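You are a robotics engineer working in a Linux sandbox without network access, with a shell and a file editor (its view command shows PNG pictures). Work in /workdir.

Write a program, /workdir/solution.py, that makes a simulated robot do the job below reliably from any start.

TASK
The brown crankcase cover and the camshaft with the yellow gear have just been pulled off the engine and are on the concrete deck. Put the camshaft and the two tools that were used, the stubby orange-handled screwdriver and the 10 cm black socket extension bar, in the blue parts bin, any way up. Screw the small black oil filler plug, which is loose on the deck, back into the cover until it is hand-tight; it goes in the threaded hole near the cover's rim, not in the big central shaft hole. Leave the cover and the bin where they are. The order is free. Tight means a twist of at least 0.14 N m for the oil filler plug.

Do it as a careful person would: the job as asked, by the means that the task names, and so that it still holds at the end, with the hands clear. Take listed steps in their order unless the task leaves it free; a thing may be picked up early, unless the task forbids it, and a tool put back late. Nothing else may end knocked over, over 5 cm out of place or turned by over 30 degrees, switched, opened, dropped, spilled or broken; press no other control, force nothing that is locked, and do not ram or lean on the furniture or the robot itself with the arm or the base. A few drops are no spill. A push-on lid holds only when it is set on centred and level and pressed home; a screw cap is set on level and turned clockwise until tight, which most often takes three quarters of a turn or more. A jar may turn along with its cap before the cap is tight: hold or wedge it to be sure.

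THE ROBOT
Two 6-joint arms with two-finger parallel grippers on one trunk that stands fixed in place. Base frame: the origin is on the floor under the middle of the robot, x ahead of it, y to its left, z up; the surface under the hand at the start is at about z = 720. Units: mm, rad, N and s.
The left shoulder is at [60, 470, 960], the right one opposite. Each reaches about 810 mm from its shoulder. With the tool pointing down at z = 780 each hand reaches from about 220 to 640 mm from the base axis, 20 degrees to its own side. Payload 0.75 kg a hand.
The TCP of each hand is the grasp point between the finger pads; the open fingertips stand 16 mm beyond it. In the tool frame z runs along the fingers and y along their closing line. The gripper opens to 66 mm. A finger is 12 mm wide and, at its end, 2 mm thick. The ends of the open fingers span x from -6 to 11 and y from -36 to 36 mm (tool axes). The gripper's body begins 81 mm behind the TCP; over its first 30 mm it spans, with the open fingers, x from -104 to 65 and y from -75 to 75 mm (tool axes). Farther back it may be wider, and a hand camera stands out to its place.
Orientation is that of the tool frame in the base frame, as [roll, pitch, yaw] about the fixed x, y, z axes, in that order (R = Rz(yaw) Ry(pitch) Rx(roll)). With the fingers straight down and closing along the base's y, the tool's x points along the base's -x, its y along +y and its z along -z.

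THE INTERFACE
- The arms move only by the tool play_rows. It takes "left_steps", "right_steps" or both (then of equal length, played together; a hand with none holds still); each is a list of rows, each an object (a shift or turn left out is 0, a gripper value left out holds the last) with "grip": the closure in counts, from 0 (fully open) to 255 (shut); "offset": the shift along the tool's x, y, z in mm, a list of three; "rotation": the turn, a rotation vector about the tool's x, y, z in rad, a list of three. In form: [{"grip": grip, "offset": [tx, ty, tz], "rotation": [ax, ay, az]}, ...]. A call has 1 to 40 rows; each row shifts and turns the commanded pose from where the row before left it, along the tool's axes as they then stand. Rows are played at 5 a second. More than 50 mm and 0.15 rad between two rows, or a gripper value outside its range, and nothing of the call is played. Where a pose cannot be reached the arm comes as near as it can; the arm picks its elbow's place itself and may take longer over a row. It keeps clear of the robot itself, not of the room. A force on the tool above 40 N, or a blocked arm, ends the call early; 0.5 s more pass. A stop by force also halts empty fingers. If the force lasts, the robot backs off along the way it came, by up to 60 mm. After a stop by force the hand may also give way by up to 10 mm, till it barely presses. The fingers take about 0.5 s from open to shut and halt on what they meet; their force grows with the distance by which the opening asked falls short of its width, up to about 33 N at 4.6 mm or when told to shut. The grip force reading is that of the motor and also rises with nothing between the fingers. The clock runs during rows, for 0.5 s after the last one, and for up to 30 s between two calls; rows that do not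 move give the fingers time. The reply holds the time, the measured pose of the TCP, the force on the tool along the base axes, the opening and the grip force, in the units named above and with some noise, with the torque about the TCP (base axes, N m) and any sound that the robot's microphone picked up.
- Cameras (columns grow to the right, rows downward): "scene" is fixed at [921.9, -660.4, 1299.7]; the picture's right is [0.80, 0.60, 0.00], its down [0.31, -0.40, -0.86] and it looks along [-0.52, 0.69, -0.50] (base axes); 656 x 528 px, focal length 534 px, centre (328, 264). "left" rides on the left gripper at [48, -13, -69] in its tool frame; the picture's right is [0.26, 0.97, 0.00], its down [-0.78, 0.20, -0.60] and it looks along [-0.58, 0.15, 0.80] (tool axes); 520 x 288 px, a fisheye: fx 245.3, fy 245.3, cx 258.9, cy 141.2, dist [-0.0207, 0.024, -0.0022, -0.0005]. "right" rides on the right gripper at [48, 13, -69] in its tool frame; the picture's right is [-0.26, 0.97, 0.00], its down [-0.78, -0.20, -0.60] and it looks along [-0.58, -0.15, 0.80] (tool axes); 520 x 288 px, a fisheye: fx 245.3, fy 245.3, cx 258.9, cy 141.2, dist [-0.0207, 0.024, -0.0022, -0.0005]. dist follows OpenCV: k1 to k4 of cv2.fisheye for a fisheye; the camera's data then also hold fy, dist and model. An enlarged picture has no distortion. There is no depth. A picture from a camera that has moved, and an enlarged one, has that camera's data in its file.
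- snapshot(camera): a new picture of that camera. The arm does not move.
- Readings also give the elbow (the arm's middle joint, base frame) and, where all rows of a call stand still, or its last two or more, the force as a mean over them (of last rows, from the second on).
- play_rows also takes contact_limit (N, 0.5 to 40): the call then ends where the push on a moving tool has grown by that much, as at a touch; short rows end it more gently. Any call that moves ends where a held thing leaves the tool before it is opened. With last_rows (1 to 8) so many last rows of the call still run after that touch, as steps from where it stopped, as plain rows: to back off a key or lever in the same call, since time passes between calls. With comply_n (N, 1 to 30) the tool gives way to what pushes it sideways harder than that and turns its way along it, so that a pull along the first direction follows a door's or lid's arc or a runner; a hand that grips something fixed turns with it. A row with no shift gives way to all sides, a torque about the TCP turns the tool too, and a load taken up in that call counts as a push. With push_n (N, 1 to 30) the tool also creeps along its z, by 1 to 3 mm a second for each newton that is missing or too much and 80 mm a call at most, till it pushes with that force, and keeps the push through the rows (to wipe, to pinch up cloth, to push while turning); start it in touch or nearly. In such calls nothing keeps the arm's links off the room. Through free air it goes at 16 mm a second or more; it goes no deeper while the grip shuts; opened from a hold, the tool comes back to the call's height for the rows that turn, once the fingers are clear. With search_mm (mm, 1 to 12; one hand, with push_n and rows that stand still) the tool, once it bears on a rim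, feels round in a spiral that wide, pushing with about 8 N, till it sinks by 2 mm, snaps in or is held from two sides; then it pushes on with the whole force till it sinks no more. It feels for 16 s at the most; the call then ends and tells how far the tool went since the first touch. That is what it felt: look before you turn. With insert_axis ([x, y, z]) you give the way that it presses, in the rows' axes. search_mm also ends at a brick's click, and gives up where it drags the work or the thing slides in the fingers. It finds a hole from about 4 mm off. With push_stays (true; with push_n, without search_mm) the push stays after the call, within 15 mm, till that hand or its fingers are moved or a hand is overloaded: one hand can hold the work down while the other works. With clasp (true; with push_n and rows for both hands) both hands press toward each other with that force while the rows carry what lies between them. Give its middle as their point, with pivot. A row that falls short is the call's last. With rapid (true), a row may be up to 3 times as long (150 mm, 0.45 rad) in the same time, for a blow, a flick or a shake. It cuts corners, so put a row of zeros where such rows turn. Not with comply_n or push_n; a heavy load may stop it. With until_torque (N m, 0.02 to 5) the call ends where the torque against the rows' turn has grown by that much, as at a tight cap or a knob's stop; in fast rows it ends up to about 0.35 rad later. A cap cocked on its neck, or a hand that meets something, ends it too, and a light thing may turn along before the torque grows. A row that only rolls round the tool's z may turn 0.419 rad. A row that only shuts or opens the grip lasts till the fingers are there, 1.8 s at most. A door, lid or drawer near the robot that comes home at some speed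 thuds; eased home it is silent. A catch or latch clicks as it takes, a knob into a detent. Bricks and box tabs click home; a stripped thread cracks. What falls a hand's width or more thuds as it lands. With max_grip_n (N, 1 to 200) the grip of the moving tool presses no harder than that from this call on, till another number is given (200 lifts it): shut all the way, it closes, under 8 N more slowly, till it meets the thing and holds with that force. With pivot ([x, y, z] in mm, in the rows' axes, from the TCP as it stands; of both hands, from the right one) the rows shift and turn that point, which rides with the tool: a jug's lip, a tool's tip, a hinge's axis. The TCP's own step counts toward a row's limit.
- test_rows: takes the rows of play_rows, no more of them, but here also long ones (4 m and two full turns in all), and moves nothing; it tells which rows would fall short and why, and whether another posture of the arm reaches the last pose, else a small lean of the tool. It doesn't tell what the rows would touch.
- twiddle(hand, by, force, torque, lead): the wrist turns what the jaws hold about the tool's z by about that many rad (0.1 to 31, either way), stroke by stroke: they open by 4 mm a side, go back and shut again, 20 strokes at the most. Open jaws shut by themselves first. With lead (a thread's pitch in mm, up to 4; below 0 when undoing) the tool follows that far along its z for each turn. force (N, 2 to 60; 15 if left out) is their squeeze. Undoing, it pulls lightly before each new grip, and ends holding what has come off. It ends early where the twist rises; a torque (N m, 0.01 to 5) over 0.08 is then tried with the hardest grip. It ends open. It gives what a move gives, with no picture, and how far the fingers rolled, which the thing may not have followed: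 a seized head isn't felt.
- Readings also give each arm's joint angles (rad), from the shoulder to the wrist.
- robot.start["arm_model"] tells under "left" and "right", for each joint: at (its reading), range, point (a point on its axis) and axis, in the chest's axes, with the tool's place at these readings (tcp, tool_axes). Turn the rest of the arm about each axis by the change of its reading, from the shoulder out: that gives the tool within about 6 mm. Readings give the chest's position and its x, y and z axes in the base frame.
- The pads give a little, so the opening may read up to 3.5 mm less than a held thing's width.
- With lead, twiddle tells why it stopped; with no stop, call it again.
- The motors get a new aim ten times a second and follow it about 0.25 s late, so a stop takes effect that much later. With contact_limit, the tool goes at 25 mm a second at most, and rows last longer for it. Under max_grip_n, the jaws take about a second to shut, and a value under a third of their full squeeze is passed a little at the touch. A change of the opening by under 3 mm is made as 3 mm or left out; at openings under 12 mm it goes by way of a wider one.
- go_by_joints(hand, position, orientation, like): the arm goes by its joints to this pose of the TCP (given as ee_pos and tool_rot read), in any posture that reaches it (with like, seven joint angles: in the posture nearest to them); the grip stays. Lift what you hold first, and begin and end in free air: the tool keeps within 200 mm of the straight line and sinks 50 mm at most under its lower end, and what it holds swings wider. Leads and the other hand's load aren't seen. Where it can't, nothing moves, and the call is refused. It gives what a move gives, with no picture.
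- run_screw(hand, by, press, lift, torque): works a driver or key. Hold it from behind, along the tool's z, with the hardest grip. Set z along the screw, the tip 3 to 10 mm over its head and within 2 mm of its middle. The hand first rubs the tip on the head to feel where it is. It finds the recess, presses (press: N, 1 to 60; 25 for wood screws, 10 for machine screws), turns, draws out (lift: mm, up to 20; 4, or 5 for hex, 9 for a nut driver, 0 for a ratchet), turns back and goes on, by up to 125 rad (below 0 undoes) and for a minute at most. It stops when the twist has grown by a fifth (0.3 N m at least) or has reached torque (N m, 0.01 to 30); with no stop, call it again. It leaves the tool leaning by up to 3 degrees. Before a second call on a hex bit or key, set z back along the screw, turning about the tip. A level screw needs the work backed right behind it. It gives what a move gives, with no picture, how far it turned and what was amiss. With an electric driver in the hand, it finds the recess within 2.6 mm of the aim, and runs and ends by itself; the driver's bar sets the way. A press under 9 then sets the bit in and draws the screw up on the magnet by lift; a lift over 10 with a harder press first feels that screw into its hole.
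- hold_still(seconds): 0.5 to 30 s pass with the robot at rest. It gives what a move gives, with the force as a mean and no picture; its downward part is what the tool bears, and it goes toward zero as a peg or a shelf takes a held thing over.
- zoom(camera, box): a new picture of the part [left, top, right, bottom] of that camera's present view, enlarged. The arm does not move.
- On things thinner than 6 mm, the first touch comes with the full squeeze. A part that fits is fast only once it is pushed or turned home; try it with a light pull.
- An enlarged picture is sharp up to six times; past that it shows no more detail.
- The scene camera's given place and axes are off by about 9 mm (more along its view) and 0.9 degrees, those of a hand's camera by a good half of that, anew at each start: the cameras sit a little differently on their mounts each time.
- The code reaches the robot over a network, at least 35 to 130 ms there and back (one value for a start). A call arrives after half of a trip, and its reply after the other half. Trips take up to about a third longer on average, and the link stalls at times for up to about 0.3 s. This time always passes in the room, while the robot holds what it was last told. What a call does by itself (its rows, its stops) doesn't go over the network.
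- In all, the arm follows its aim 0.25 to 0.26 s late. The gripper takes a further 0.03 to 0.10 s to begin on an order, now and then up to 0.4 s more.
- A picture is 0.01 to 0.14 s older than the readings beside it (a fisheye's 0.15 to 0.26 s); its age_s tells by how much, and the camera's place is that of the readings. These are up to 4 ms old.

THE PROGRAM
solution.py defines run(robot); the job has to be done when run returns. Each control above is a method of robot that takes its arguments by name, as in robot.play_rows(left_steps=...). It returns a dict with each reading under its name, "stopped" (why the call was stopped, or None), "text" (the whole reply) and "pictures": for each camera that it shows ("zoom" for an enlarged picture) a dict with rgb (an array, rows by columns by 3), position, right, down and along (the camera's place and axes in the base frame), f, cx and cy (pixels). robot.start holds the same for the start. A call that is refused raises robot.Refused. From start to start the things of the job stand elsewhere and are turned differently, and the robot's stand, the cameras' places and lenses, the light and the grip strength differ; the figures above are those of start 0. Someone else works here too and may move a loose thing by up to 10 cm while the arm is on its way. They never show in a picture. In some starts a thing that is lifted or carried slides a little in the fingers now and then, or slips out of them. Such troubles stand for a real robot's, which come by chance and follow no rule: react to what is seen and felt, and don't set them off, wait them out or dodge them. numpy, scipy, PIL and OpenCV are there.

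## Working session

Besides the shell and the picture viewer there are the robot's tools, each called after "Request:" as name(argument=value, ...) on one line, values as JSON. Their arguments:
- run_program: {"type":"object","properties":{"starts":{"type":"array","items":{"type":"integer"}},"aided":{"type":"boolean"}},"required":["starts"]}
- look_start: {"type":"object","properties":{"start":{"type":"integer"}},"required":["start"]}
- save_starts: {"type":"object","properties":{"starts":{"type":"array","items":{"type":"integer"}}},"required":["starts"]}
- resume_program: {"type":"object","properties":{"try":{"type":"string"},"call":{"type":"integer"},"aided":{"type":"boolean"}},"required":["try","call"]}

Start 0 reads:
time_s: 0.0
left_ee_pos: [323.8, 143.9, 1031.3]
left_tool_rot: [3.133, -0.007, -3.141]
left_ft_force: [0.1, -0.7, 0.4]
left_moment: [0.0, 0.03, 0.02]
left_grip_width: 66.0
left_grasp_force: 0.1
left_joint angles: [0.89, 0.215, 0.0, 1.388, 0.0, 1.552, 0.888]
left_elbow: [136.9, 375.1, 1240.1]
right_ee_pos: [261.7, -125.1, 1092.4]
right_tool_rot: [-3.133, -0.005, -3.141]
right_ft_force: [0.4, 0.0, 0.6]
right_moment: [0.06, -0.02, -0.03]
right_grip_width: 66.0
right_grasp_force: 0.0
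right_joint angles: [1.042, 0.155, 0.0, 1.265, 0.0, 1.731, 1.04]
right_elbow: [112.9, -378.9, 1247.0]
chest position: [-0.0, -0.1, 960.1]
chest axes: [[1.0, 0.0, 0.0], [0.0, 1.0, 0.0], [0.0, 0.0, 1.0]]
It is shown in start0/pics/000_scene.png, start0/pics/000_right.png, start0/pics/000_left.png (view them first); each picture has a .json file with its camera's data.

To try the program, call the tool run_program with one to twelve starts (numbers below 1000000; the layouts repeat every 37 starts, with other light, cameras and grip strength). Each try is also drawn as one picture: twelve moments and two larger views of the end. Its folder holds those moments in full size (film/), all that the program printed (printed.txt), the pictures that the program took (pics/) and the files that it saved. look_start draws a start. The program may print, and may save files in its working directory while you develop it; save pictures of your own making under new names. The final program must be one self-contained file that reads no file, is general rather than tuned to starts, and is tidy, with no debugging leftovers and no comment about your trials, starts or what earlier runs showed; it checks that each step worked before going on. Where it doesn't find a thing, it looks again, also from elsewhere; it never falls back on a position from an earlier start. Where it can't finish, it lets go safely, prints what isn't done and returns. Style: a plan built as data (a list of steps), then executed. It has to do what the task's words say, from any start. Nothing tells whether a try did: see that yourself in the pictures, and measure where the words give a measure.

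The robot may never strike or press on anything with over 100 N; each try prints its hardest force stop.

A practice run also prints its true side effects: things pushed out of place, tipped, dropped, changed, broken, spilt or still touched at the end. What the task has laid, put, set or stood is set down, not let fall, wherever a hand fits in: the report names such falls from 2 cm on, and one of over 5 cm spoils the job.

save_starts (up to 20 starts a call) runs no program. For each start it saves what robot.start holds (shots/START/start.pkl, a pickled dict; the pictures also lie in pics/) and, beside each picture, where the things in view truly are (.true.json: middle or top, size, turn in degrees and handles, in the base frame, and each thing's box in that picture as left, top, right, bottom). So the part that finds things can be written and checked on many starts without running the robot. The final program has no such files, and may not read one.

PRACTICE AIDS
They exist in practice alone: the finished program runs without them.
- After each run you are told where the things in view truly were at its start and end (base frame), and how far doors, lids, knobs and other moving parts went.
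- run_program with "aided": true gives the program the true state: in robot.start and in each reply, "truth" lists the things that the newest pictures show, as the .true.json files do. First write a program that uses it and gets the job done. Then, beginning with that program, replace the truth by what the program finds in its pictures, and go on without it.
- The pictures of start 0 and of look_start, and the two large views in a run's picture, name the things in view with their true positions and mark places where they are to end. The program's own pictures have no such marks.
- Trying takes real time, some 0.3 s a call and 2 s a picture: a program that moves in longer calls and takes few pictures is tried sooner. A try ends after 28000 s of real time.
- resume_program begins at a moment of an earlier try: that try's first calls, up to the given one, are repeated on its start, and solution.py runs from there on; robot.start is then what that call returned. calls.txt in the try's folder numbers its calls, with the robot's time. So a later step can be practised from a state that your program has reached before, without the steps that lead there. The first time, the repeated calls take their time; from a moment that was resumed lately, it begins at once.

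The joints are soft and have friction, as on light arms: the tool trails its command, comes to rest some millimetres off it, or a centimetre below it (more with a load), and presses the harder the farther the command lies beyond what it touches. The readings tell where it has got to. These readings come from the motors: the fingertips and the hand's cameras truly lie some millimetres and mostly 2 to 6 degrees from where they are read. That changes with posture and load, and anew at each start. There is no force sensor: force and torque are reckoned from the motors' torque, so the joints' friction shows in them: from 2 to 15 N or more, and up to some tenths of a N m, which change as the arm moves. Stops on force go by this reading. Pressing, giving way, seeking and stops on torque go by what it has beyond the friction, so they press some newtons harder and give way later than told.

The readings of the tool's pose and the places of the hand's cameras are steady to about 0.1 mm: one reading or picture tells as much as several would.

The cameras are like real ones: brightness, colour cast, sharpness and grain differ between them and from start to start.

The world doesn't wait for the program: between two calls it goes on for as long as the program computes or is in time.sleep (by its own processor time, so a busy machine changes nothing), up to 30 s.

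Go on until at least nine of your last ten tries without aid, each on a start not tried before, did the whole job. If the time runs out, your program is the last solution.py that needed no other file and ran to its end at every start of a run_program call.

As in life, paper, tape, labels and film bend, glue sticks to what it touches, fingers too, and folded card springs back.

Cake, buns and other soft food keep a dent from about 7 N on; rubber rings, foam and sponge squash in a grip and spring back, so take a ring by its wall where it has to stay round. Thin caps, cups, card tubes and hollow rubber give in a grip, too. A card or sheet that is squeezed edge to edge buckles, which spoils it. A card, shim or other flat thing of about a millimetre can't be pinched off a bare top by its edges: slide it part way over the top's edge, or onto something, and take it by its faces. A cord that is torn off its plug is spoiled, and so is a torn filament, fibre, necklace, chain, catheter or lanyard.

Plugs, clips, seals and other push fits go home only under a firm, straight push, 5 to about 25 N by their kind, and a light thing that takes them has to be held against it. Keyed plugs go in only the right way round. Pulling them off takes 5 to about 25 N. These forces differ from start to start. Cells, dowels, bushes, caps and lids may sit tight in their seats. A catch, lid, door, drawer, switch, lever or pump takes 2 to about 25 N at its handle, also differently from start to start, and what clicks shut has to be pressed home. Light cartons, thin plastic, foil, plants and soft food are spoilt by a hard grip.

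```bash
cd /workdir; ls -laR . | head -50; cat start0/pics/*.json; nproc; free -g; python3 -c "import cv2,scipy,numpy,sys;print(cv2.__version__,scipy.__version__,numpy.__version__,sys.version)"; pip list 2>/dev/null
```

```text
.:
total 16
drwxr-xr-x  4 agent agent 4096 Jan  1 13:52 .
drwxr-xr-x 22 root  root  4096 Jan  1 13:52 ..
drwxr-xr-x  2 agent agent 4096 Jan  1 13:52 pics
drwxr-xr-x  3 agent agent 4096 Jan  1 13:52 start0

./pics:
total 8
drwxr-xr-x 2 agent agent 4096 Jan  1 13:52 .
drwxr-xr-x 4 agent agent 4096 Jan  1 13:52 ..

./start0:
total 12
drwxr-xr-x 3 agent agent 4096 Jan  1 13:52 .
drwxr-xr-x 4 agent agent 4096 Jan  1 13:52 ..
drwxr-xr-x 2 agent agent 4096 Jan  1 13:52 pics

./start0/pics:
total 912
drwxr-xr-x 2 agent agent   4096 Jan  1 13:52 .
drwxr-xr-x 3 agent agent   4096 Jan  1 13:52 ..
-rw-r--r-- 1 agent agent    272 Jan  1  1970 000_left.json
-rw-r--r-- 1 agent agent 217297 Jan  1  1970 000_left.png
-rw-r--r-- 1 agent agent    276 Jan  1  1970 000_right.json
-rw-r--r-- 1 agent agent 224624 Jan  1  1970 000_right.png
-rw-r--r-- 1 agent agent    196 Jan  1  1970 000_scene.json
-rw-r--r-- 1 agent agent 464488 Jan  1  1970 000_scene.png
{"position": [276.1, 129.9, 1101.0], "right": [-0.2556, 0.9667, 0.0118], "down": [0.7795, 0.1989, 0.594], "along": [0.5718, 0.1609, -0.8044], "f": 245.3, "cx": 258.9, "cy": 141.2, "fy": 245.3, "dist": [-0.0207, 0.024, -0.0022, -0.0005], "model": "fisheye", "age_s": 0.216}{"position": [214.8, -110.7, 1160.4], "right": [0.2551, 0.9669, -0.0089], "down": [0.7784, -0.1999, 0.5951], "along": [0.5736, -0.1587, -0.8036], "f": 245.3, "cx": 258.9, "cy": 141.2, "fy": 245.3, "dist": [-0.0207, 0.024, -0.0022, -0.0005], "model": "fisheye", "age_s": 0.237}{"position": [921.9, -660.4, 1299.7], "right": [0.7965, 0.6046, 0.0], "down":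 [0.3053, -0.4021, -0.8632], "along": [-0.5219, 0.6875, -0.5049], "f": 534.4, "cx": 328.0, "cy": 264.0, "age_s": 0.073}2
               total        used        free      shared  buff/cache   available
Mem:               3           0           3           0           0           3
Swap:              0           0           0
4.12.0 1.16.1 2.3.5 3.13.15 (main, Aug  5 2026, 12:25:43) [GCC 15.3.0]
```

View /workdir/start0/pics/000_scene.png

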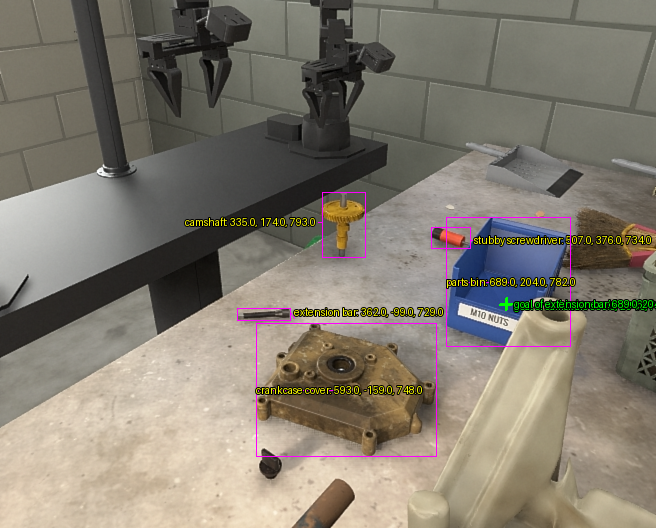

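View /workdir/start0/pics/000_right.png

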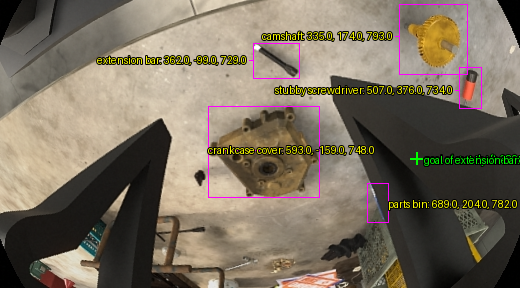

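View /workdir/start0/pics/000_left.png

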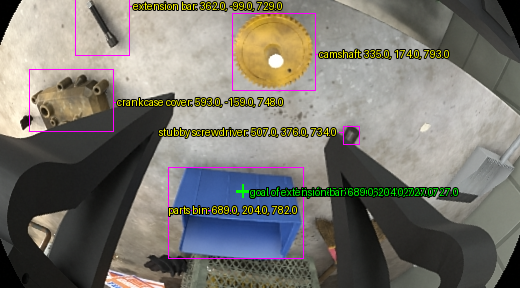

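Request:
save_starts(starts=[0,1,2,3,4,5,6,7,8,9,10,11,12,13,14,15,16,17,18,19])

```text
shots/0: start.pkl, pics/000_scene.true.json, pics/000_right.true.json, pics/000_left.true.json
shots/1: start.pkl, pics/000_scene.true.json, pics/000_right.true.json, pics/000_left.true.json
shots/2: start.pkl, pics/000_scene.true.json, pics/000_right.true.json, pics/000_left.true.json
shots/3: start.pkl, pics/000_scene.true.json, pics/000_right.true.json, pics/000_left.true.json
shots/4: start.pkl, pics/000_scene.true.json, pics/000_right.true.json, pics/000_left.true.json
shots/5: start.pkl, pics/000_scene.true.json, pics/000_right.true.json, pics/000_left.true.json
shots/6: start.pkl, pics/000_scene.true.json, pics/000_right.true.json, pics/000_left.true.json
shots/7: start.pkl, pics/000_scene.true.json, pics/000_right.true.json, pics/000_left.true.json
shots/8: start.pkl, pics/000_scene.true.json, pics/000_right.true.json, pics/000_left.true.json
shots/9: start.pkl, pics/000_scene.true.json, pics/000_right.true.json, pics/000_left.true.json
shots/10: start.pkl, pics/000_scene.true.json, pics/000_right.true.json, pics/000_left.true.json
shots/11: start.pkl, pics/000_scene.true.json, pics/000_right.true.json, pics/000_left.true.json
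shots/12: start.pkl, pics/000_scene.true.json, pics/000_right.true.json, pics/000_left.true.json
shots/13: start.pkl, pics/000_scene.true.json, pics/000_right.true.json, pics/000_left.true.json
shots/14: start.pkl, pics/000_scene.true.json, pics/000_right.true.json, pics/000_left.true.json
shots/15: start.pkl, pics/000_scene.true.json, pics/000_right.true.json, pics/000_left.true.json
shots/16: start.pkl, pics/000_scene.true.json, pics/000_right.true.json, pics/000_left.true.json
shots/17: start.pkl, pics/000_scene.true.json, pics/000_right.true.json, pics/000_left.true.json
shots/18: start.pkl, pics/000_scene.true.json, pics/000_right.true.json, pics/000_left.true.json
shots/19: start.pkl, pics/000_scene.true.json, pics/000_right.true.json, pics/000_left.true.json
```

```bash
cd /workdir; ls -R shots/0; for f in shots/0/pics/*.true.json; do echo $f; cat $f; echo; done; python3 -c "
import pickle,numpy as np
s=pickle.load(open('shots/0/start.pkl','rb'))
def show(d,i=0):
    for k,v in d.items():
        if isinstance(v,dict):
            print(' '*i,k); show(v,i+2)
        elif isinstance(v,np.ndarray): print(' '*i,k,v.shape, v if v.size<10 else '')
        else: print(' '*i,k,repr(v))
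show(s)
"
```

```text
shots/0:
pics
start.pkl

shots/0/pics:
000_left.json
000_left.png
000_left.true.json
000_right.json
000_right.png
000_right.true.json
000_scene.json
000_scene.png
000_scene.true.json
shots/0/pics/000_left.true.json
{"time_s": 0.0, "things": [{"name": "camshaft", "centre": [335.0, 174.0, 793.0], "size": [85.0, 85.0, 147.0], "yaw": 13.0, "tilt": 0, "foot_top_z": [720.0, 867.0], "box": [232, 13, 315, 90]}, {"name": "parts bin", "top": [689.0, 204.0, 724.0], "size": [136.0, 221.0], "yaw": 7.0}, {"name": "stubby screwdriver", "centre": [507.0, 376.0, 734.0], "size": [107.0, 29.0, 29.0], "yaw": -1.0, "tilt": 1, "foot_top_z": [719.0, 749.0], "box": [343, 126, 359, 144]}, {"name": "parts bin", "centre": [689.0, 204.0, 782.0], "size": [150.0, 235.0, 125.0], "yaw": 7.0, "tilt": 0, "foot_top_z": [720.0, 845.0], "handles": [[704.0, 90.0, 785.0]], "box": [168, 167, 303, 258]}, {"name": "extension bar", "centre": [362.0, -99.0, 729.0], "size": [82.0, 68.0, 18.0], "yaw": -177.0, "tilt": 0, "foot_top_z": [720.0, 738.0], "box": [75, -10, 129, 55]}, {"name": "crankcase cover", "centre": [593.0, -159.0, 748.0], "size": [246.0, 205.0, 56.0], "yaw": 15.0, "tilt": 0, "foot_top_z": [720.0, 776.0], "box": [29, 69, 113, 131]}]}
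shots/0/pics/000_right.true.json
{"time_s": 0.0, "things": [{"name": "camshaft", "centre": [335.0, 174.0, 793.0], "size": [85.0, 85.0, 147.0], "yaw": 13.0, "tilt": 0, "foot_top_z": [720.0, 867.0], "box": [399, 4, 467, 74]}, {"name": "parts bin", "top": [689.0, 204.0, 724.0], "size": [136.0, 221.0], "yaw": 7.0}, {"name": "stubby screwdriver", "centre": [507.0, 376.0, 734.0], "size": [107.0, 29.0, 29.0], "yaw": -1.0, "tilt": 1, "foot_top_z": [719.0, 749.0], "box": [459, 67, 481, 108]}, {"name": "parts bin", "centre": [689.0, 204.0, 782.0], "size": [150.0, 235.0, 125.0], "yaw": 7.0, "tilt": 0, "foot_top_z": [720.0, 845.0], "handles": [[704.0, 90.0, 785.0]], "box": [367, 183, 388, 222]}, {"name": "extension bar", "centre": [362.0, -99.0, 729.0], "size": [82.0, 68.0, 18.0], "yaw": -177.0, "tilt": 0, "foot_top_z": [720.0, 738.0], "box": [253, 43, 299, 78]}, {"name": "crankcase cover", "centre": [593.0, -159.0, 748.0], "size": [246.0, 205.0, 56.0], "yaw": 15.0, "tilt": 0, "foot_top_z": [720.0, 776.0], "box": [208, 106, 319, 197]}]}
shots/0/pics/000_scene.true.json
{"time_s": 0.0, "things": [{"name": "camshaft", "centre": [335.0, 174.0, 793.0], "size": [85.0, 85.0, 147.0], "yaw": 13.0, "tilt": 0, "foot_top_z": [720.0, 867.0], "box": [322, 192, 365, 257]}, {"name": "parts bin", "top": [689.0, 204.0, 724.0], "size": [136.0, 221.0], "yaw": 7.0}, {"name": "stubby screwdriver", "centre": [507.0, 376.0, 734.0], "size": [107.0, 29.0, 29.0], "yaw": -1.0, "tilt": 1, "foot_top_z": [719.0, 749.0], "box": [431, 227, 470, 248]}, {"name": "parts bin", "centre": [689.0, 204.0, 782.0], "size": [150.0, 235.0, 125.0], "yaw": 7.0, "tilt": 0, "foot_top_z": [720.0, 845.0], "handles": [[704.0, 90.0, 785.0]], "box": [446, 217, 570, 346]}, {"name": "extension bar", "centre": [362.0, -99.0, 729.0], "size":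 [82.0, 68.0, 18.0], "yaw": -177.0, "tilt": 0, "foot_top_z": [720.0, 738.0], "box": [237, 308, 290, 320]}, {"name": "crankcase cover", "centre": [593.0, -159.0, 748.0], "size": [246.0, 205.0, 56.0], "yaw": 15.0, "tilt": 0, "foot_top_z": [720.0, 776.0], "box": [256, 323, 436, 456]}]}
 stopped None
 text 'time_s: 0.0\nleft_ee_pos: [323.8, 143.9, 1031.3]\nleft_tool_rot: [3.133, -0.007, -3.141]\nleft_ft_force: [0.1, -0.7, 0.4]\nleft_moment: [0.0, 0.03, 0.02]\nleft_grip_width: 66.0\nleft_grasp_force: 0.1\nleft_joint angles: [0.89, 0.215, 0.0, 1.388, 0.0, 1.552, 0.888]\nleft_elbow: [136.9, 375.1, 1240.1]\nright_ee_pos: [261.7, -125.1, 1092.4]\nright_tool_rot: [-3.133, -0.005, -3.141]\nright_ft_force: [0.4, 0.0, 0.6]\nright_moment: [0.06, -0.02, -0.03]\nright_grip_width: 66.0\nright_grasp_force: 0.0\nright_joint angles: [1.042, 0.155, 0.0, 1.265, 0.0, 1.731, 1.04]\nright_elbow: [112.9, -378.9, 1247.0]\nchest position: [-0.0, -0.1, 960.1]\nchest axes: [[1.0, 0.0, 0.0], [0.0, 1.0, 0.0], [0.0, 0.0, 1.0]]'
 time_s 0.0
 left_ee_pos [323.8, 143.9, 1031.3]
 left_tool_rot [3.133, -0.007, -3.141]
 left_ft_force [0.1, -0.7, 0.4]
 left_moment [0.0, 0.03, 0.02]
 left_grip_width 66.0
 left_grasp_force 0.1
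 left_joint angles [0.89, 0.215, 0.0, 1.388, 0.0, 1.552, 0.888]
 left_elbow [136.9, 375.1, 1240.1]
 right_ee_pos [261.7, -125.1, 1092.4]
 right_tool_rot [-3.133, -0.005, -3.141]
 right_ft_force [0.4, 0.0, 0.6]
 right_moment [0.06, -0.02, -0.03]
 right_grip_width 66.0
 right_grasp_force 0.0
 right_joint angles [1.042, 0.155, 0.0, 1.265, 0.0, 1.731, 1.04]
 right_elbow [112.9, -378.9, 1247.0]
 chest position [-0.0, -0.1, 960.1]
 chest axes [[1.0, 0.0, 0.0], [0.0, 1.0, 0.0], [0.0, 0.0, 1.0]]
 pictures
   scene
     position (3,) [ 921.9 -660.4 1299.7]
     right (3,) [0.7965 0.6046 0.    ]
     down (3,) [ 0.3053 -0.4021 -0.8632]
     along (3,) [-0.5219  0.6875 -0.5049]
     f 534.4
     cx 328.0
     cy 264.0
     age_s 0.073
     rgb (528, 656, 3) 
   right
     position (3,) [ 214.8 -110.7 1160.4]
     right (3,) [ 0.2551  0.9669 -0.0089]
     down (3,) [ 0.7784 -0.1999  0.5951]
     along (3,) [ 0.5736 -0.1587 -0.8036]
     f 245.3
     cx 258.9
     cy 141.2
     fy 245.3
     dist (4,) [-0.0207  0.024  -0.0022 -0.0005]
     model 'fisheye'
     age_s 0.237
     rgb (288, 520, 3) 
   left
     position (3,) [ 276.1  129.9 1101. ]
     right (3,) [-0.2556  0.9667  0.0118]
     down (3,) [0.7795 0.1989 0.594 ]
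     along (3,) [ 0.5718  0.1609 -0.8044]
     f 245.3
     cx 258.9
     cy 141.2
     fy 245.3
     dist (4,) [-0.0207  0.024  -0.0022 -0.0005]
     model 'fisheye'
     age_s 0.216
     rgb (288, 520, 3) 
 arm_model
   left
     at [0.89064, 0.2145, 0.0, 1.38806, -0.00017, 1.55107, 0.88907]
     range [[-3.05433, 3.05433], [-1.81514, 1.22173], [0.0, 0.0], [0.03491, 3.10669], [-3.05433, 3.05433], [-1.8326, 2.19911], [-3.05433, 3.05433]]
     point [[60.0, 470.0, -48.1], [60.0, 470.0, 0.0], [60.0, 470.0, 0.0], [136.7, 375.1, 280.5], [262.5, 219.7, 274.1], [325.3, 142.0, 271.0], [324.6, 143.0, 166.2]]
     axis [[0.0, 0.0, -1.0], [0.7775, 0.6289, 0.0], [0.0, 0.0, 0.0], [0.7775, 0.6289, 0.0], [-0.6286, 0.7771, 0.0316], [0.7775, 0.6289, 0.0002], [0.0073, -0.0093, 0.9999]]
     slides [False, False, False, False, False, False, False]
     tcp [323.9, 143.9, 71.2]
     tool_axes [[-1.0, 0.0007, 0.0065], [0.0008, 1.0, 0.0093], [-0.0065, 0.0093, -0.9999]]
   right
     at [1.04214, 0.15516, 0.0, 1.26536, -0.00035, 1.73189, 1.04074]
     range [[-3.05433, 3.05433], [-1.81514, 1.22173], [0.0, 0.0], [0.03491, 3.10669], [-3.05433, 3.05433], [-1.8326, 2.19911], [-3.05433, 3.05433]]
     point [[60.0, -470.0, -48.0], [60.0, -470.0, 0.0], [60.0, -470.0, 0.0], [113.1, -379.2, 287.2], [212.8, -208.4, 317.1], [262.7, -123.0, 332.1], [262.2, -124.0, 227.4]]
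     axis [[0.0, 0.0, 1.0], [-0.8634, 0.5044, 0.0], [0.0, 0.0, 0.0], [-0.8634, 0.5044, 0.0], [0.4988, 0.8537, 0.1497], [-0.8634, 0.5045, -0.0003], [-0.0052, -0.0095, -0.9999]]
     slides [False, False, False, False, False, False, False]
     tcp [261.7, -124.9, 132.4]
     tool_axes [[-1.0, -0.0005, 0.0044], [-0.0005, 1.0, -0.0095], [-0.0044, -0.0095, -0.9999]]
```

Request:
save_starts(starts=[20,21,22,23,24,25,26,27,28,29,30,31,32,33,34,35,36])

```text
shots/20: start.pkl, pics/000_scene.true.json, pics/000_right.true.json, pics/000_left.true.json
shots/21: start.pkl, pics/000_scene.true.json, pics/000_right.true.json, pics/000_left.true.json
shots/22: start.pkl, pics/000_scene.true.json, pics/000_right.true.json, pics/000_left.true.json
shots/23: start.pkl, pics/000_scene.true.json, pics/000_right.true.json, pics/000_left.true.json
shots/24: start.pkl, pics/000_scene.true.json, pics/000_right.true.json, pics/000_left.true.json
shots/25: start.pkl, pics/000_scene.true.json, pics/000_right.true.json, pics/000_left.true.json
shots/26: start.pkl, pics/000_scene.true.json, pics/000_right.true.json, pics/000_left.true.json
shots/27: start.pkl, pics/000_scene.true.json, pics/000_right.true.json, pics/000_left.true.json
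shots/28: start.pkl, pics/000_scene.true.json, pics/000_right.true.json, pics/000_left.true.json
shots/29: start.pkl, pics/000_scene.true.json, pics/000_right.true.json, pics/000_left.true.json
shots/30: start.pkl, pics/000_scene.true.json, pics/000_right.true.json, pics/000_left.true.json
shots/31: start.pkl, pics/000_scene.true.json, pics/000_right.true.json, pics/000_left.true.json
shots/32: start.pkl, pics/000_scene.true.json, pics/000_right.true.json, pics/000_left.true.json
shots/33: start.pkl, pics/000_scene.true.json, pics/000_right.true.json, pics/000_left.true.json
shots/34: start.pkl, pics/000_scene.true.json, pics/000_right.true.json, pics/000_left.true.json
shots/35: start.pkl, pics/000_scene.true.json, pics/000_right.true.json, pics/000_left.true.json
shots/36: start.pkl, pics/000_scene.true.json, pics/000_right.true.json, pics/000_left.true.json
```

```bash
cd /workdir; cat > mont.py <<'E'
import sys,cv2,numpy as np
def mont(files,out,cols=3,scale=1.0,labels=None):
    ims=[cv2.imread(f) if isinstance(f,str) else f for f in files]
    h=max(i.shape[0] for i in ims); w=max(i.shape[1] for i in ims)
    rows=(len(ims)+cols-1)//cols
    M=np.zeros((rows*h,cols*w,3),np.uint8)
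    for k,i in enumerate(ims):
        i=i.copy()
        lab=labels[k] if labels else (files[k][-28:] if isinstance(files[k],str) else str(k))
        cv2.putText(i,lab,(4,14),0,0.45,(0,0,0),3);cv2.putText(i,lab,(4,14),0,0.45,(0,255,255),1)
        M[k//cols*h:k//cols*h+i.shape[0],k%cols*w:k%cols*w+i.shape[1]]=i
    if scale!=1: M=cv2.resize(M,None,fx=scale,fy=scale,interpolation=cv2.INTER_AREA if scale<1 else cv2.INTER_CUBIC)
    cv2.imwrite(out,M)
if __name__=='__main__':
    mont(sys.argv[4:],sys.argv[1],int(sys.argv[2]),float(sys.argv[3]))
E
mkdir -p v; python3 mont.py v/a.png 3 1 shots/{1,2,3,4,5,6}/pics/000_scene.png;python3 mont.py v/b.png 3 1 shots/{7,8,9,10,11,12}/pics/000_scene.png
python3 - <<'E'
import json,pickle,glob
for s in range(20):
    T={}
    for c in ['scene','left','right']:
        for t in json.load(open(f'shots/{s}/pics/000_{c}.true.json'))['things']:
            if 'centre' in t: T[t['name']]=t
    st=pickle.load(open(f'shots/{s}/start.pkl','rb'))
    print(s,st['pictures']['scene']['position'],st['left_ee_pos'],st['right_ee_pos'],st['chest position'])
    for n,t in sorted(T.items()): print('    ',n,t['centre'],t['size'],t['yaw'],t['tilt'],t['foot_top_z'])
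E
```

```text
0 [ 921.9 -660.4 1299.7] [323.8, 143.9, 1031.3] [261.7, -125.1, 1092.4] [-0.0, -0.1, 960.1]
     camshaft [335.0, 174.0, 793.0] [85.0, 85.0, 147.0] 13.0 0 [720.0, 867.0]
     crankcase cover [593.0, -159.0, 748.0] [246.0, 205.0, 56.0] 15.0 0 [720.0, 776.0]
     extension bar [362.0, -99.0, 729.0] [82.0, 68.0, 18.0] -177.0 0 [720.0, 738.0]
     parts bin [689.0, 204.0, 782.0] [150.0, 235.0, 125.0] 7.0 0 [720.0, 845.0]
     stubby screwdriver [507.0, 376.0, 734.0] [107.0, 29.0, 29.0] -1.0 1 [719.0, 749.0]
1 [ 741.   695.  1185.5] [369.5, 195.8, 1031.2] [273.7, -96.1, 1071.7] [0.1, 0.1, 960.1]
     camshaft [260.0, 213.0, 793.0] [85.0, 85.0, 147.0] -158.0 0 [720.0, 867.0]
     crankcase cover [448.0, -145.0, 748.0] [246.0, 205.0, 56.0] 178.0 0 [720.0, 776.0]
     extension bar [260.0, -9.0, 729.0] [82.0, 68.0, 18.0] -66.0 0 [720.0, 738.0]
     parts bin [559.0, 164.0, 782.0] [150.0, 235.0, 125.0] 67.0 0 [720.0, 845.0]
     stubby screwdriver [371.0, 215.0, 734.0] [107.0, 29.0, 29.0] 97.0 1 [719.0, 749.0]
2 [ 355.7  911.3 1264.1] [296.0, 296.4, 1141.8] [289.9, -2.6, 1028.6] [0.0, -0.1, 960.2]
     camshaft [390.0, 205.0, 793.0] [85.0, 85.0, 147.0] 170.0 0 [720.0, 867.0]
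     crankcase cover [469.0, -31.0, 748.0] [246.0, 205.0, 56.0] 85.0 0 [720.0, 776.0]
     extension bar [272.0, 77.0, 729.0] [82.0, 68.0, 18.0] 110.0 0 [720.0, 738.0]
     oil filler plug [550.0, -190.0, 738.0] [29.0, 29.0, 37.0] 0.0 0 [720.0, 757.0]
     parts bin [573.0, 378.0, 782.0] [150.0, 235.0, 125.0] 74.0 0 [720.0, 845.0]
     stubby screwdriver [348.0, 397.0, 734.0] [107.0, 29.0, 29.0] -91.0 1 [719.0, 749.0]
3 [ 413.1 -770.7 1224.1] [358.1, 325.8, 1124.5] [352.5, -32.9, 1029.0] [-0.1, -0.1, 960.1]
     camshaft [272.0, 108.0, 793.0] [85.0, 85.0, 147.0] -83.0 0 [720.0, 867.0]
     crankcase cover [594.0, -28.0, 748.0] [246.0, 205.0, 56.0] 12.0 0 [720.0, 776.0]
     extension bar [379.0, 101.0, 729.0] [82.0, 68.0, 18.0] -79.0 0 [720.0, 738.0]
     oil filler plug [550.0, -240.0, 738.0] [29.0, 29.0, 37.0] 0.0 0 [720.0, 757.0]
     parts bin [613.0, 286.0, 782.0] [150.0, 235.0, 125.0] -133.0 0 [720.0, 845.0]
     stubby screwdriver [316.0, 530.0, 734.0] [107.0, 29.0, 29.0] 74.0 1 [719.0, 749.0]
4 [ 718.2  832.8 1216.2] [389.6, 241.2, 1031.1] [348.5, -61.1, 1029.0] [-0.2, -0.1, 960.0]
     camshaft [304.0, 242.0, 793.0] [85.0, 85.0, 147.0] -176.0 0 [720.0, 867.0]
     crankcase cover [398.0, -99.0, 748.0] [246.0, 205.0, 56.0] -94.0 0 [720.0, 776.0]
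     extension bar [318.0, 140.0, 729.0] [82.0, 68.0, 18.0] 3.0 0 [720.0, 738.0]
     oil filler plug [600.0, -240.0, 738.0] [29.0, 29.0, 37.0] 0.0 0 [720.0, 757.0]
     parts bin [601.0, 301.0, 782.0] [150.0, 235.0, 125.0] -12.0 0 [720.0, 845.0]
     stubby screwdriver [369.0, 342.0, 734.0] [107.0, 29.0, 29.0] 33.0 1 [719.0, 749.0]
5 [  77.3  847.2 1126.5] [365.2, 323.1, 1088.8] [347.8, -65.7, 1029.7] [0.1, -0.1, 960.0]
     camshaft [356.0, 242.0, 793.0] [85.0, 85.0, 147.0] -122.0 0 [720.0, 867.0]
     crankcase cover [566.0, 9.0, 748.0] [246.0, 205.0, 56.0] -2.0 0 [720.0, 776.0]
     extension bar [358.0, 35.0, 729.0] [82.0, 68.0, 18.0] 83.0 0 [720.0, 738.0]
     oil filler plug [600.0, -240.0, 738.0] [29.0, 29.0, 37.0] 0.0 0 [720.0, 757.0]
     parts bin [578.0, 301.0, 782.0] [150.0, 235.0, 125.0] -136.0 0 [720.0, 845.0]
     stubby screwdriver [332.0, 375.0, 734.0] [107.0, 29.0, 29.0] -64.0 1 [719.0, 749.0]
6 [1242.5 -161.5 1288.9] [301.8, 290.3, 1153.5] [353.5, -22.4, 1028.4] [0.1, 0.0, 960.0]
     camshaft [363.0, 396.0, 793.0] [85.0, 85.0, 147.0] 123.0 0 [720.0, 867.0]
     crankcase cover [542.0, -5.0, 748.0] [246.0, 205.0, 56.0] 117.0 0 [720.0, 776.0]
     extension bar [272.0, 147.0, 729.0] [82.0, 68.0, 18.0] -17.0 0 [720.0, 738.0]
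     oil filler plug [550.0, -190.0, 738.0] [29.0, 29.0, 37.0] 0.0 0 [720.0, 757.0]
     parts bin [625.0, 372.0, 782.0] [150.0, 235.0, 125.0] 26.0 0 [720.0, 845.0]
     stubby screwdriver [245.0, 407.0, 734.0] [107.0, 29.0, 29.0] -50.0 1 [719.0, 749.0]
7 [ 988.5  642.8 1290.8] [295.1, 196.3, 1131.2] [288.0, -37.3, 1070.7] [-0.1, 0.2, 960.2]
     camshaft [299.0, 254.0, 793.0] [85.0, 85.0, 147.0] -129.0 0 [720.0, 867.0]
     crankcase cover [537.0, -5.0, 748.0] [246.0, 205.0, 56.0] -5.0 0 [720.0, 776.0]
     extension bar [301.0, 131.0, 729.0] [82.0, 68.0, 18.0] 29.0 0 [720.0, 738.0]
     parts bin [561.0, 239.0, 782.0] [150.0, 235.0, 125.0] -88.0 0 [720.0, 845.0]
     stubby screwdriver [446.0, 442.0, 734.0] [107.0, 29.0, 29.0] -100.0 1 [719.0, 749.0]
8 [ 258.9 -751.  1249.4] [394.2, 254.6, 1051.7] [279.4, -77.3, 1072.9] [-0.1, -0.0, 959.8]
     camshaft [314.0, 187.0, 793.0] [85.0, 85.0, 147.0] 81.0 0 [720.0, 867.0]
     crankcase cover [391.0, -129.0, 748.0] [246.0, 205.0, 56.0] 20.0 0 [720.0, 776.0]
     extension bar [375.0, 69.0, 729.0] [82.0, 68.0, 18.0] -89.0 0 [720.0, 738.0]
     parts bin [691.0, 178.0, 782.0] [150.0, 235.0, 125.0] 74.0 0 [720.0, 845.0]
     stubby screwdriver [493.0, 424.0, 734.0] [107.0, 29.0, 29.0] 92.0 1 [719.0, 749.0]
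9 [1248.7  158.2 1290.3] [327.5, 260.3, 1067.9] [349.2, -60.4, 1029.6] [-0.0, -0.1, 960.0]
     camshaft [287.0, 238.0, 793.0] [85.0, 85.0, 147.0] 170.0 0 [720.0, 867.0]
     crankcase cover [550.0, -59.0, 748.0] [246.0, 205.0, 56.0] -5.0 0 [720.0, 776.0]
     extension bar [297.0, 64.0, 729.0] [82.0, 68.0, 18.0] -78.0 0 [720.0, 738.0]
     oil filler plug [600.0, -240.0, 738.0] [29.0, 29.0, 37.0] 0.0 0 [720.0, 757.0]
     parts bin [660.0, 335.0, 782.0] [150.0, 235.0, 125.0] -61.0 0 [720.0, 845.0]
     stubby screwdriver [342.0, 417.0, 734.0] [107.0, 29.0, 29.0] -97.0 1 [719.0, 749.0]
10 [1018.6  741.6 1201.8] [290.4, 204.1, 1133.9] [274.7, -93.1, 1095.7] [0.0, 0.1, 960.0]
     camshaft [459.0, 119.0, 793.0] [85.0, 85.0, 147.0] -55.0 0 [720.0, 867.0]
     crankcase cover [498.0, -60.0, 748.0] [246.0, 205.0, 56.0] -179.0 0 [720.0, 776.0]
     extension bar [345.0, 135.0, 729.0] [82.0, 68.0, 18.0] -85.0 0 [720.0, 738.0]
     parts bin [717.0, 313.0, 782.0] [150.0, 235.0, 125.0] -120.0 0 [720.0, 845.0]
     stubby screwdriver [419.0, 266.0, 734.0] [107.0, 29.0, 29.0] -151.0 1 [719.0, 749.0]
11 [ 684.3  826.8 1300.4] [352.5, 225.3, 1072.2] [337.8, -105.9, 1030.4] [-0.1, 0.1, 960.0]
     camshaft [336.0, 189.0, 793.0] [85.0, 85.0, 147.0] -95.0 0 [720.0, 867.0]
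     crankcase cover [567.0, -2.0, 748.0] [246.0, 205.0, 56.0] 86.0 0 [720.0, 776.0]
     extension bar [246.0, -19.0, 729.0] [82.0, 68.0, 18.0] -49.0 0 [720.0, 738.0]
     oil filler plug [550.0, -290.0, 738.0] [29.0, 29.0, 37.0] 0.0 0 [720.0, 757.0]
     parts bin [600.0, 321.0, 782.0] [150.0, 235.0, 125.0] -128.0 0 [720.0, 845.0]
     stubby screwdriver [224.0, 195.0, 734.0] [107.0, 29.0, 29.0] -111.0 1 [719.0, 749.0]
12 [ 138.3  776.1 1189.8] [307.8, 175.9, 1057.7] [340.7, -95.4, 1029.9] [-0.1, 0.0, 960.0]
     camshaft [424.0, 166.0, 793.0] [85.0, 85.0, 147.0] 142.0 0 [720.0, 867.0]
     crankcase cover [551.0, -139.0, 748.0] [246.0, 205.0, 56.0] -5.0 0 [720.0, 776.0]
     extension bar [307.0, -2.0, 729.0] [82.0, 68.0, 18.0] 163.0 0 [720.0, 738.0]
     oil filler plug [600.0, -290.0, 738.0] [29.0, 29.0, 37.0] 0.0 0 [720.0, 757.0]
     parts bin [605.0, 201.0, 782.0] [150.0, 235.0, 125.0] -163.0 0 [720.0, 845.0]
     stubby screwdriver [304.0, 287.0, 734.0] [107.0, 29.0, 29.0] 32.0 1 [719.0, 749.0]
13 [ 619.2 1032.5 1171.2] [444.9, 361.3, 1053.7] [289.8, -4.7, 1028.7] [-0.0, 0.0, 959.9]
     camshaft [421.0, 280.0, 793.0] [85.0, 85.0, 147.0] -124.0 0 [720.0, 867.0]
     crankcase cover [452.0, 29.0, 748.0] [246.0, 205.0, 56.0] 90.0 0 [720.0, 776.0]
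     extension bar [249.0, 157.0, 729.0] [82.0, 68.0, 18.0] -137.0 0 [720.0, 738.0]
     oil filler plug [550.0, -190.0, 738.0] [29.0, 29.0, 37.0] 0.0 0 [720.0, 757.0]
     parts bin [668.0, 323.0, 782.0] [150.0, 235.0, 125.0] -152.0 0 [720.0, 845.0]
     stubby screwdriver [366.0, 512.0, 734.0] [107.0, 29.0, 29.0] -99.0 1 [719.0, 749.0]
14 [1052.6  666.3 1263.8] [314.1, 277.6, 1138.1] [343.6, -85.0, 1029.5] [0.1, -0.1, 960.1]
     camshaft [351.0, 253.0, 793.0] [85.0, 85.0, 147.0] -14.0 0 [720.0, 867.0]
     crankcase cover [567.0, -49.0, 748.0] [246.0, 205.0, 56.0] 161.0 0 [720.0, 776.0]
     extension bar [340.0, 40.0, 729.0] [82.0, 68.0, 18.0] -109.0 0 [720.0, 738.0]
     oil filler plug [650.0, -240.0, 738.0] [29.0, 29.0, 37.0] 0.0 0 [720.0, 757.0]
     parts bin [646.0, 289.0, 782.0] [150.0, 235.0, 125.0] 159.0 0 [720.0, 845.0]
     stubby screwdriver [370.0, 441.0, 734.0] [107.0, 29.0, 29.0] 55.0 1 [719.0, 749.0]
15 [ 650.9  876.2 1241.8] [291.1, 202.8, 1125.6] [281.8, -69.4, 1075.8] [0.0, 0.0, 959.8]
     camshaft [386.0, 257.0, 793.0] [85.0, 85.0, 147.0] 126.0 0 [720.0, 867.0]
     crankcase cover [550.0, -5.0, 748.0] [246.0, 205.0, 56.0] -16.0 0 [720.0, 776.0]
     extension bar [294.0, 56.0, 729.0] [82.0, 68.0, 18.0] -48.0 0 [720.0, 738.0]
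     parts bin [679.0, 304.0, 782.0] [150.0, 235.0, 125.0] 139.0 0 [720.0, 845.0]
     stubby screwdriver [470.0, 411.0, 734.0] [107.0, 29.0, 29.0] 34.0 1 [719.0, 749.0]
16 [ 133.5  801.6 1260.4] [293.6, 198.2, 1122.0] [352.2, -32.6, 1028.9] [-0.0, -0.1, 959.9]
     camshaft [340.0, 259.0, 793.0] [85.0, 85.0, 147.0] -56.0 0 [720.0, 867.0]
     crankcase cover [552.0, 7.0, 748.0] [246.0, 205.0, 56.0] -148.0 0 [720.0, 776.0]
     extension bar [289.0, 134.0, 729.0] [82.0, 68.0, 18.0] -73.0 0 [720.0, 738.0]
     oil filler plug [600.0, -240.0, 738.0] [29.0, 29.0, 37.0] 0.0 0 [720.0, 757.0]
     parts bin [686.0, 297.0, 782.0] [150.0, 235.0, 125.0] -83.0 0 [720.0, 845.0]
     stubby screwdriver [439.0, 300.0, 734.0] [107.0, 29.0, 29.0] -99.0 1 [719.0, 749.0]
17 [ 810.3 -877.6 1305.4] [289.9, 11.3, 1056.1] [343.3, -286.9, 1093.6] [-0.1, 0.1, 960.1]
     camshaft [375.0, 28.0, 793.0] [85.0, 85.0, 147.0] 18.0 0 [720.0, 867.0]
     crankcase cover [339.0, -337.0, 748.0] [246.0, 205.0, 56.0] -8.0 0 [720.0, 776.0]
     extension bar [283.0, -76.0, 729.0] [82.0, 68.0, 18.0] -47.0 0 [720.0, 738.0]
     oil filler plug [255.0, -523.0, 738.0] [29.0, 29.0, 37.0] -45.0 0 [720.0, 757.0]
     parts bin [660.0, -133.0, 782.0] [150.0, 235.0, 125.0] 12.0 0 [720.0, 845.0]
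     stubby screwdriver [474.0, 150.0, 734.0] [107.0, 29.0, 29.0] 27.0 1 [719.0, 749.0]
18 [1072.2  717.9 1238.3] [275.3, 222.6, 1157.7] [349.1, -58.6, 1029.6] [-0.1, -0.0, 960.1]
     camshaft [409.0, 323.0, 793.0] [85.0, 85.0, 147.0] -56.0 0 [720.0, 867.0]
     crankcase cover [589.0, 46.0, 748.0] [246.0, 205.0, 56.0] -7.0 0 [720.0, 776.0]
     extension bar [370.0, 90.0, 729.0] [82.0, 68.0, 18.0] 12.0 0 [720.0, 738.0]
     oil filler plug [650.0, -190.0, 738.0] [29.0, 29.0, 37.0] 0.0 0 [720.0, 757.0]
     parts bin [723.0, 347.0, 782.0] [150.0, 235.0, 125.0] -14.0 0 [720.0, 845.0]
     stubby screwdriver [524.0, 408.0, 734.0] [107.0, 29.0, 29.0] -57.0 1 [719.0, 749.0]
19 [ 793.6  761.9 1300.1] [298.5, 190.7, 1097.6] [340.7, -96.1, 1029.6] [0.0, 0.1, 960.2]
     camshaft [410.0, 154.0, 793.0] [85.0, 85.0, 147.0] 161.0 0 [720.0, 867.0]
     crankcase cover [487.0, -180.0, 748.0] [246.0, 205.0, 56.0] -174.0 0 [720.0, 776.0]
     extension bar [293.0, 62.0, 729.0] [82.0, 68.0, 18.0] -15.0 0 [720.0, 738.0]
     parts bin [612.0, 230.0, 782.0] [150.0, 235.0, 125.0] -36.0 0 [720.0, 845.0]
     stubby screwdriver [337.0, 339.0, 734.0] [107.0, 29.0, 29.0] -116.0 1 [719.0, 749.0]
```

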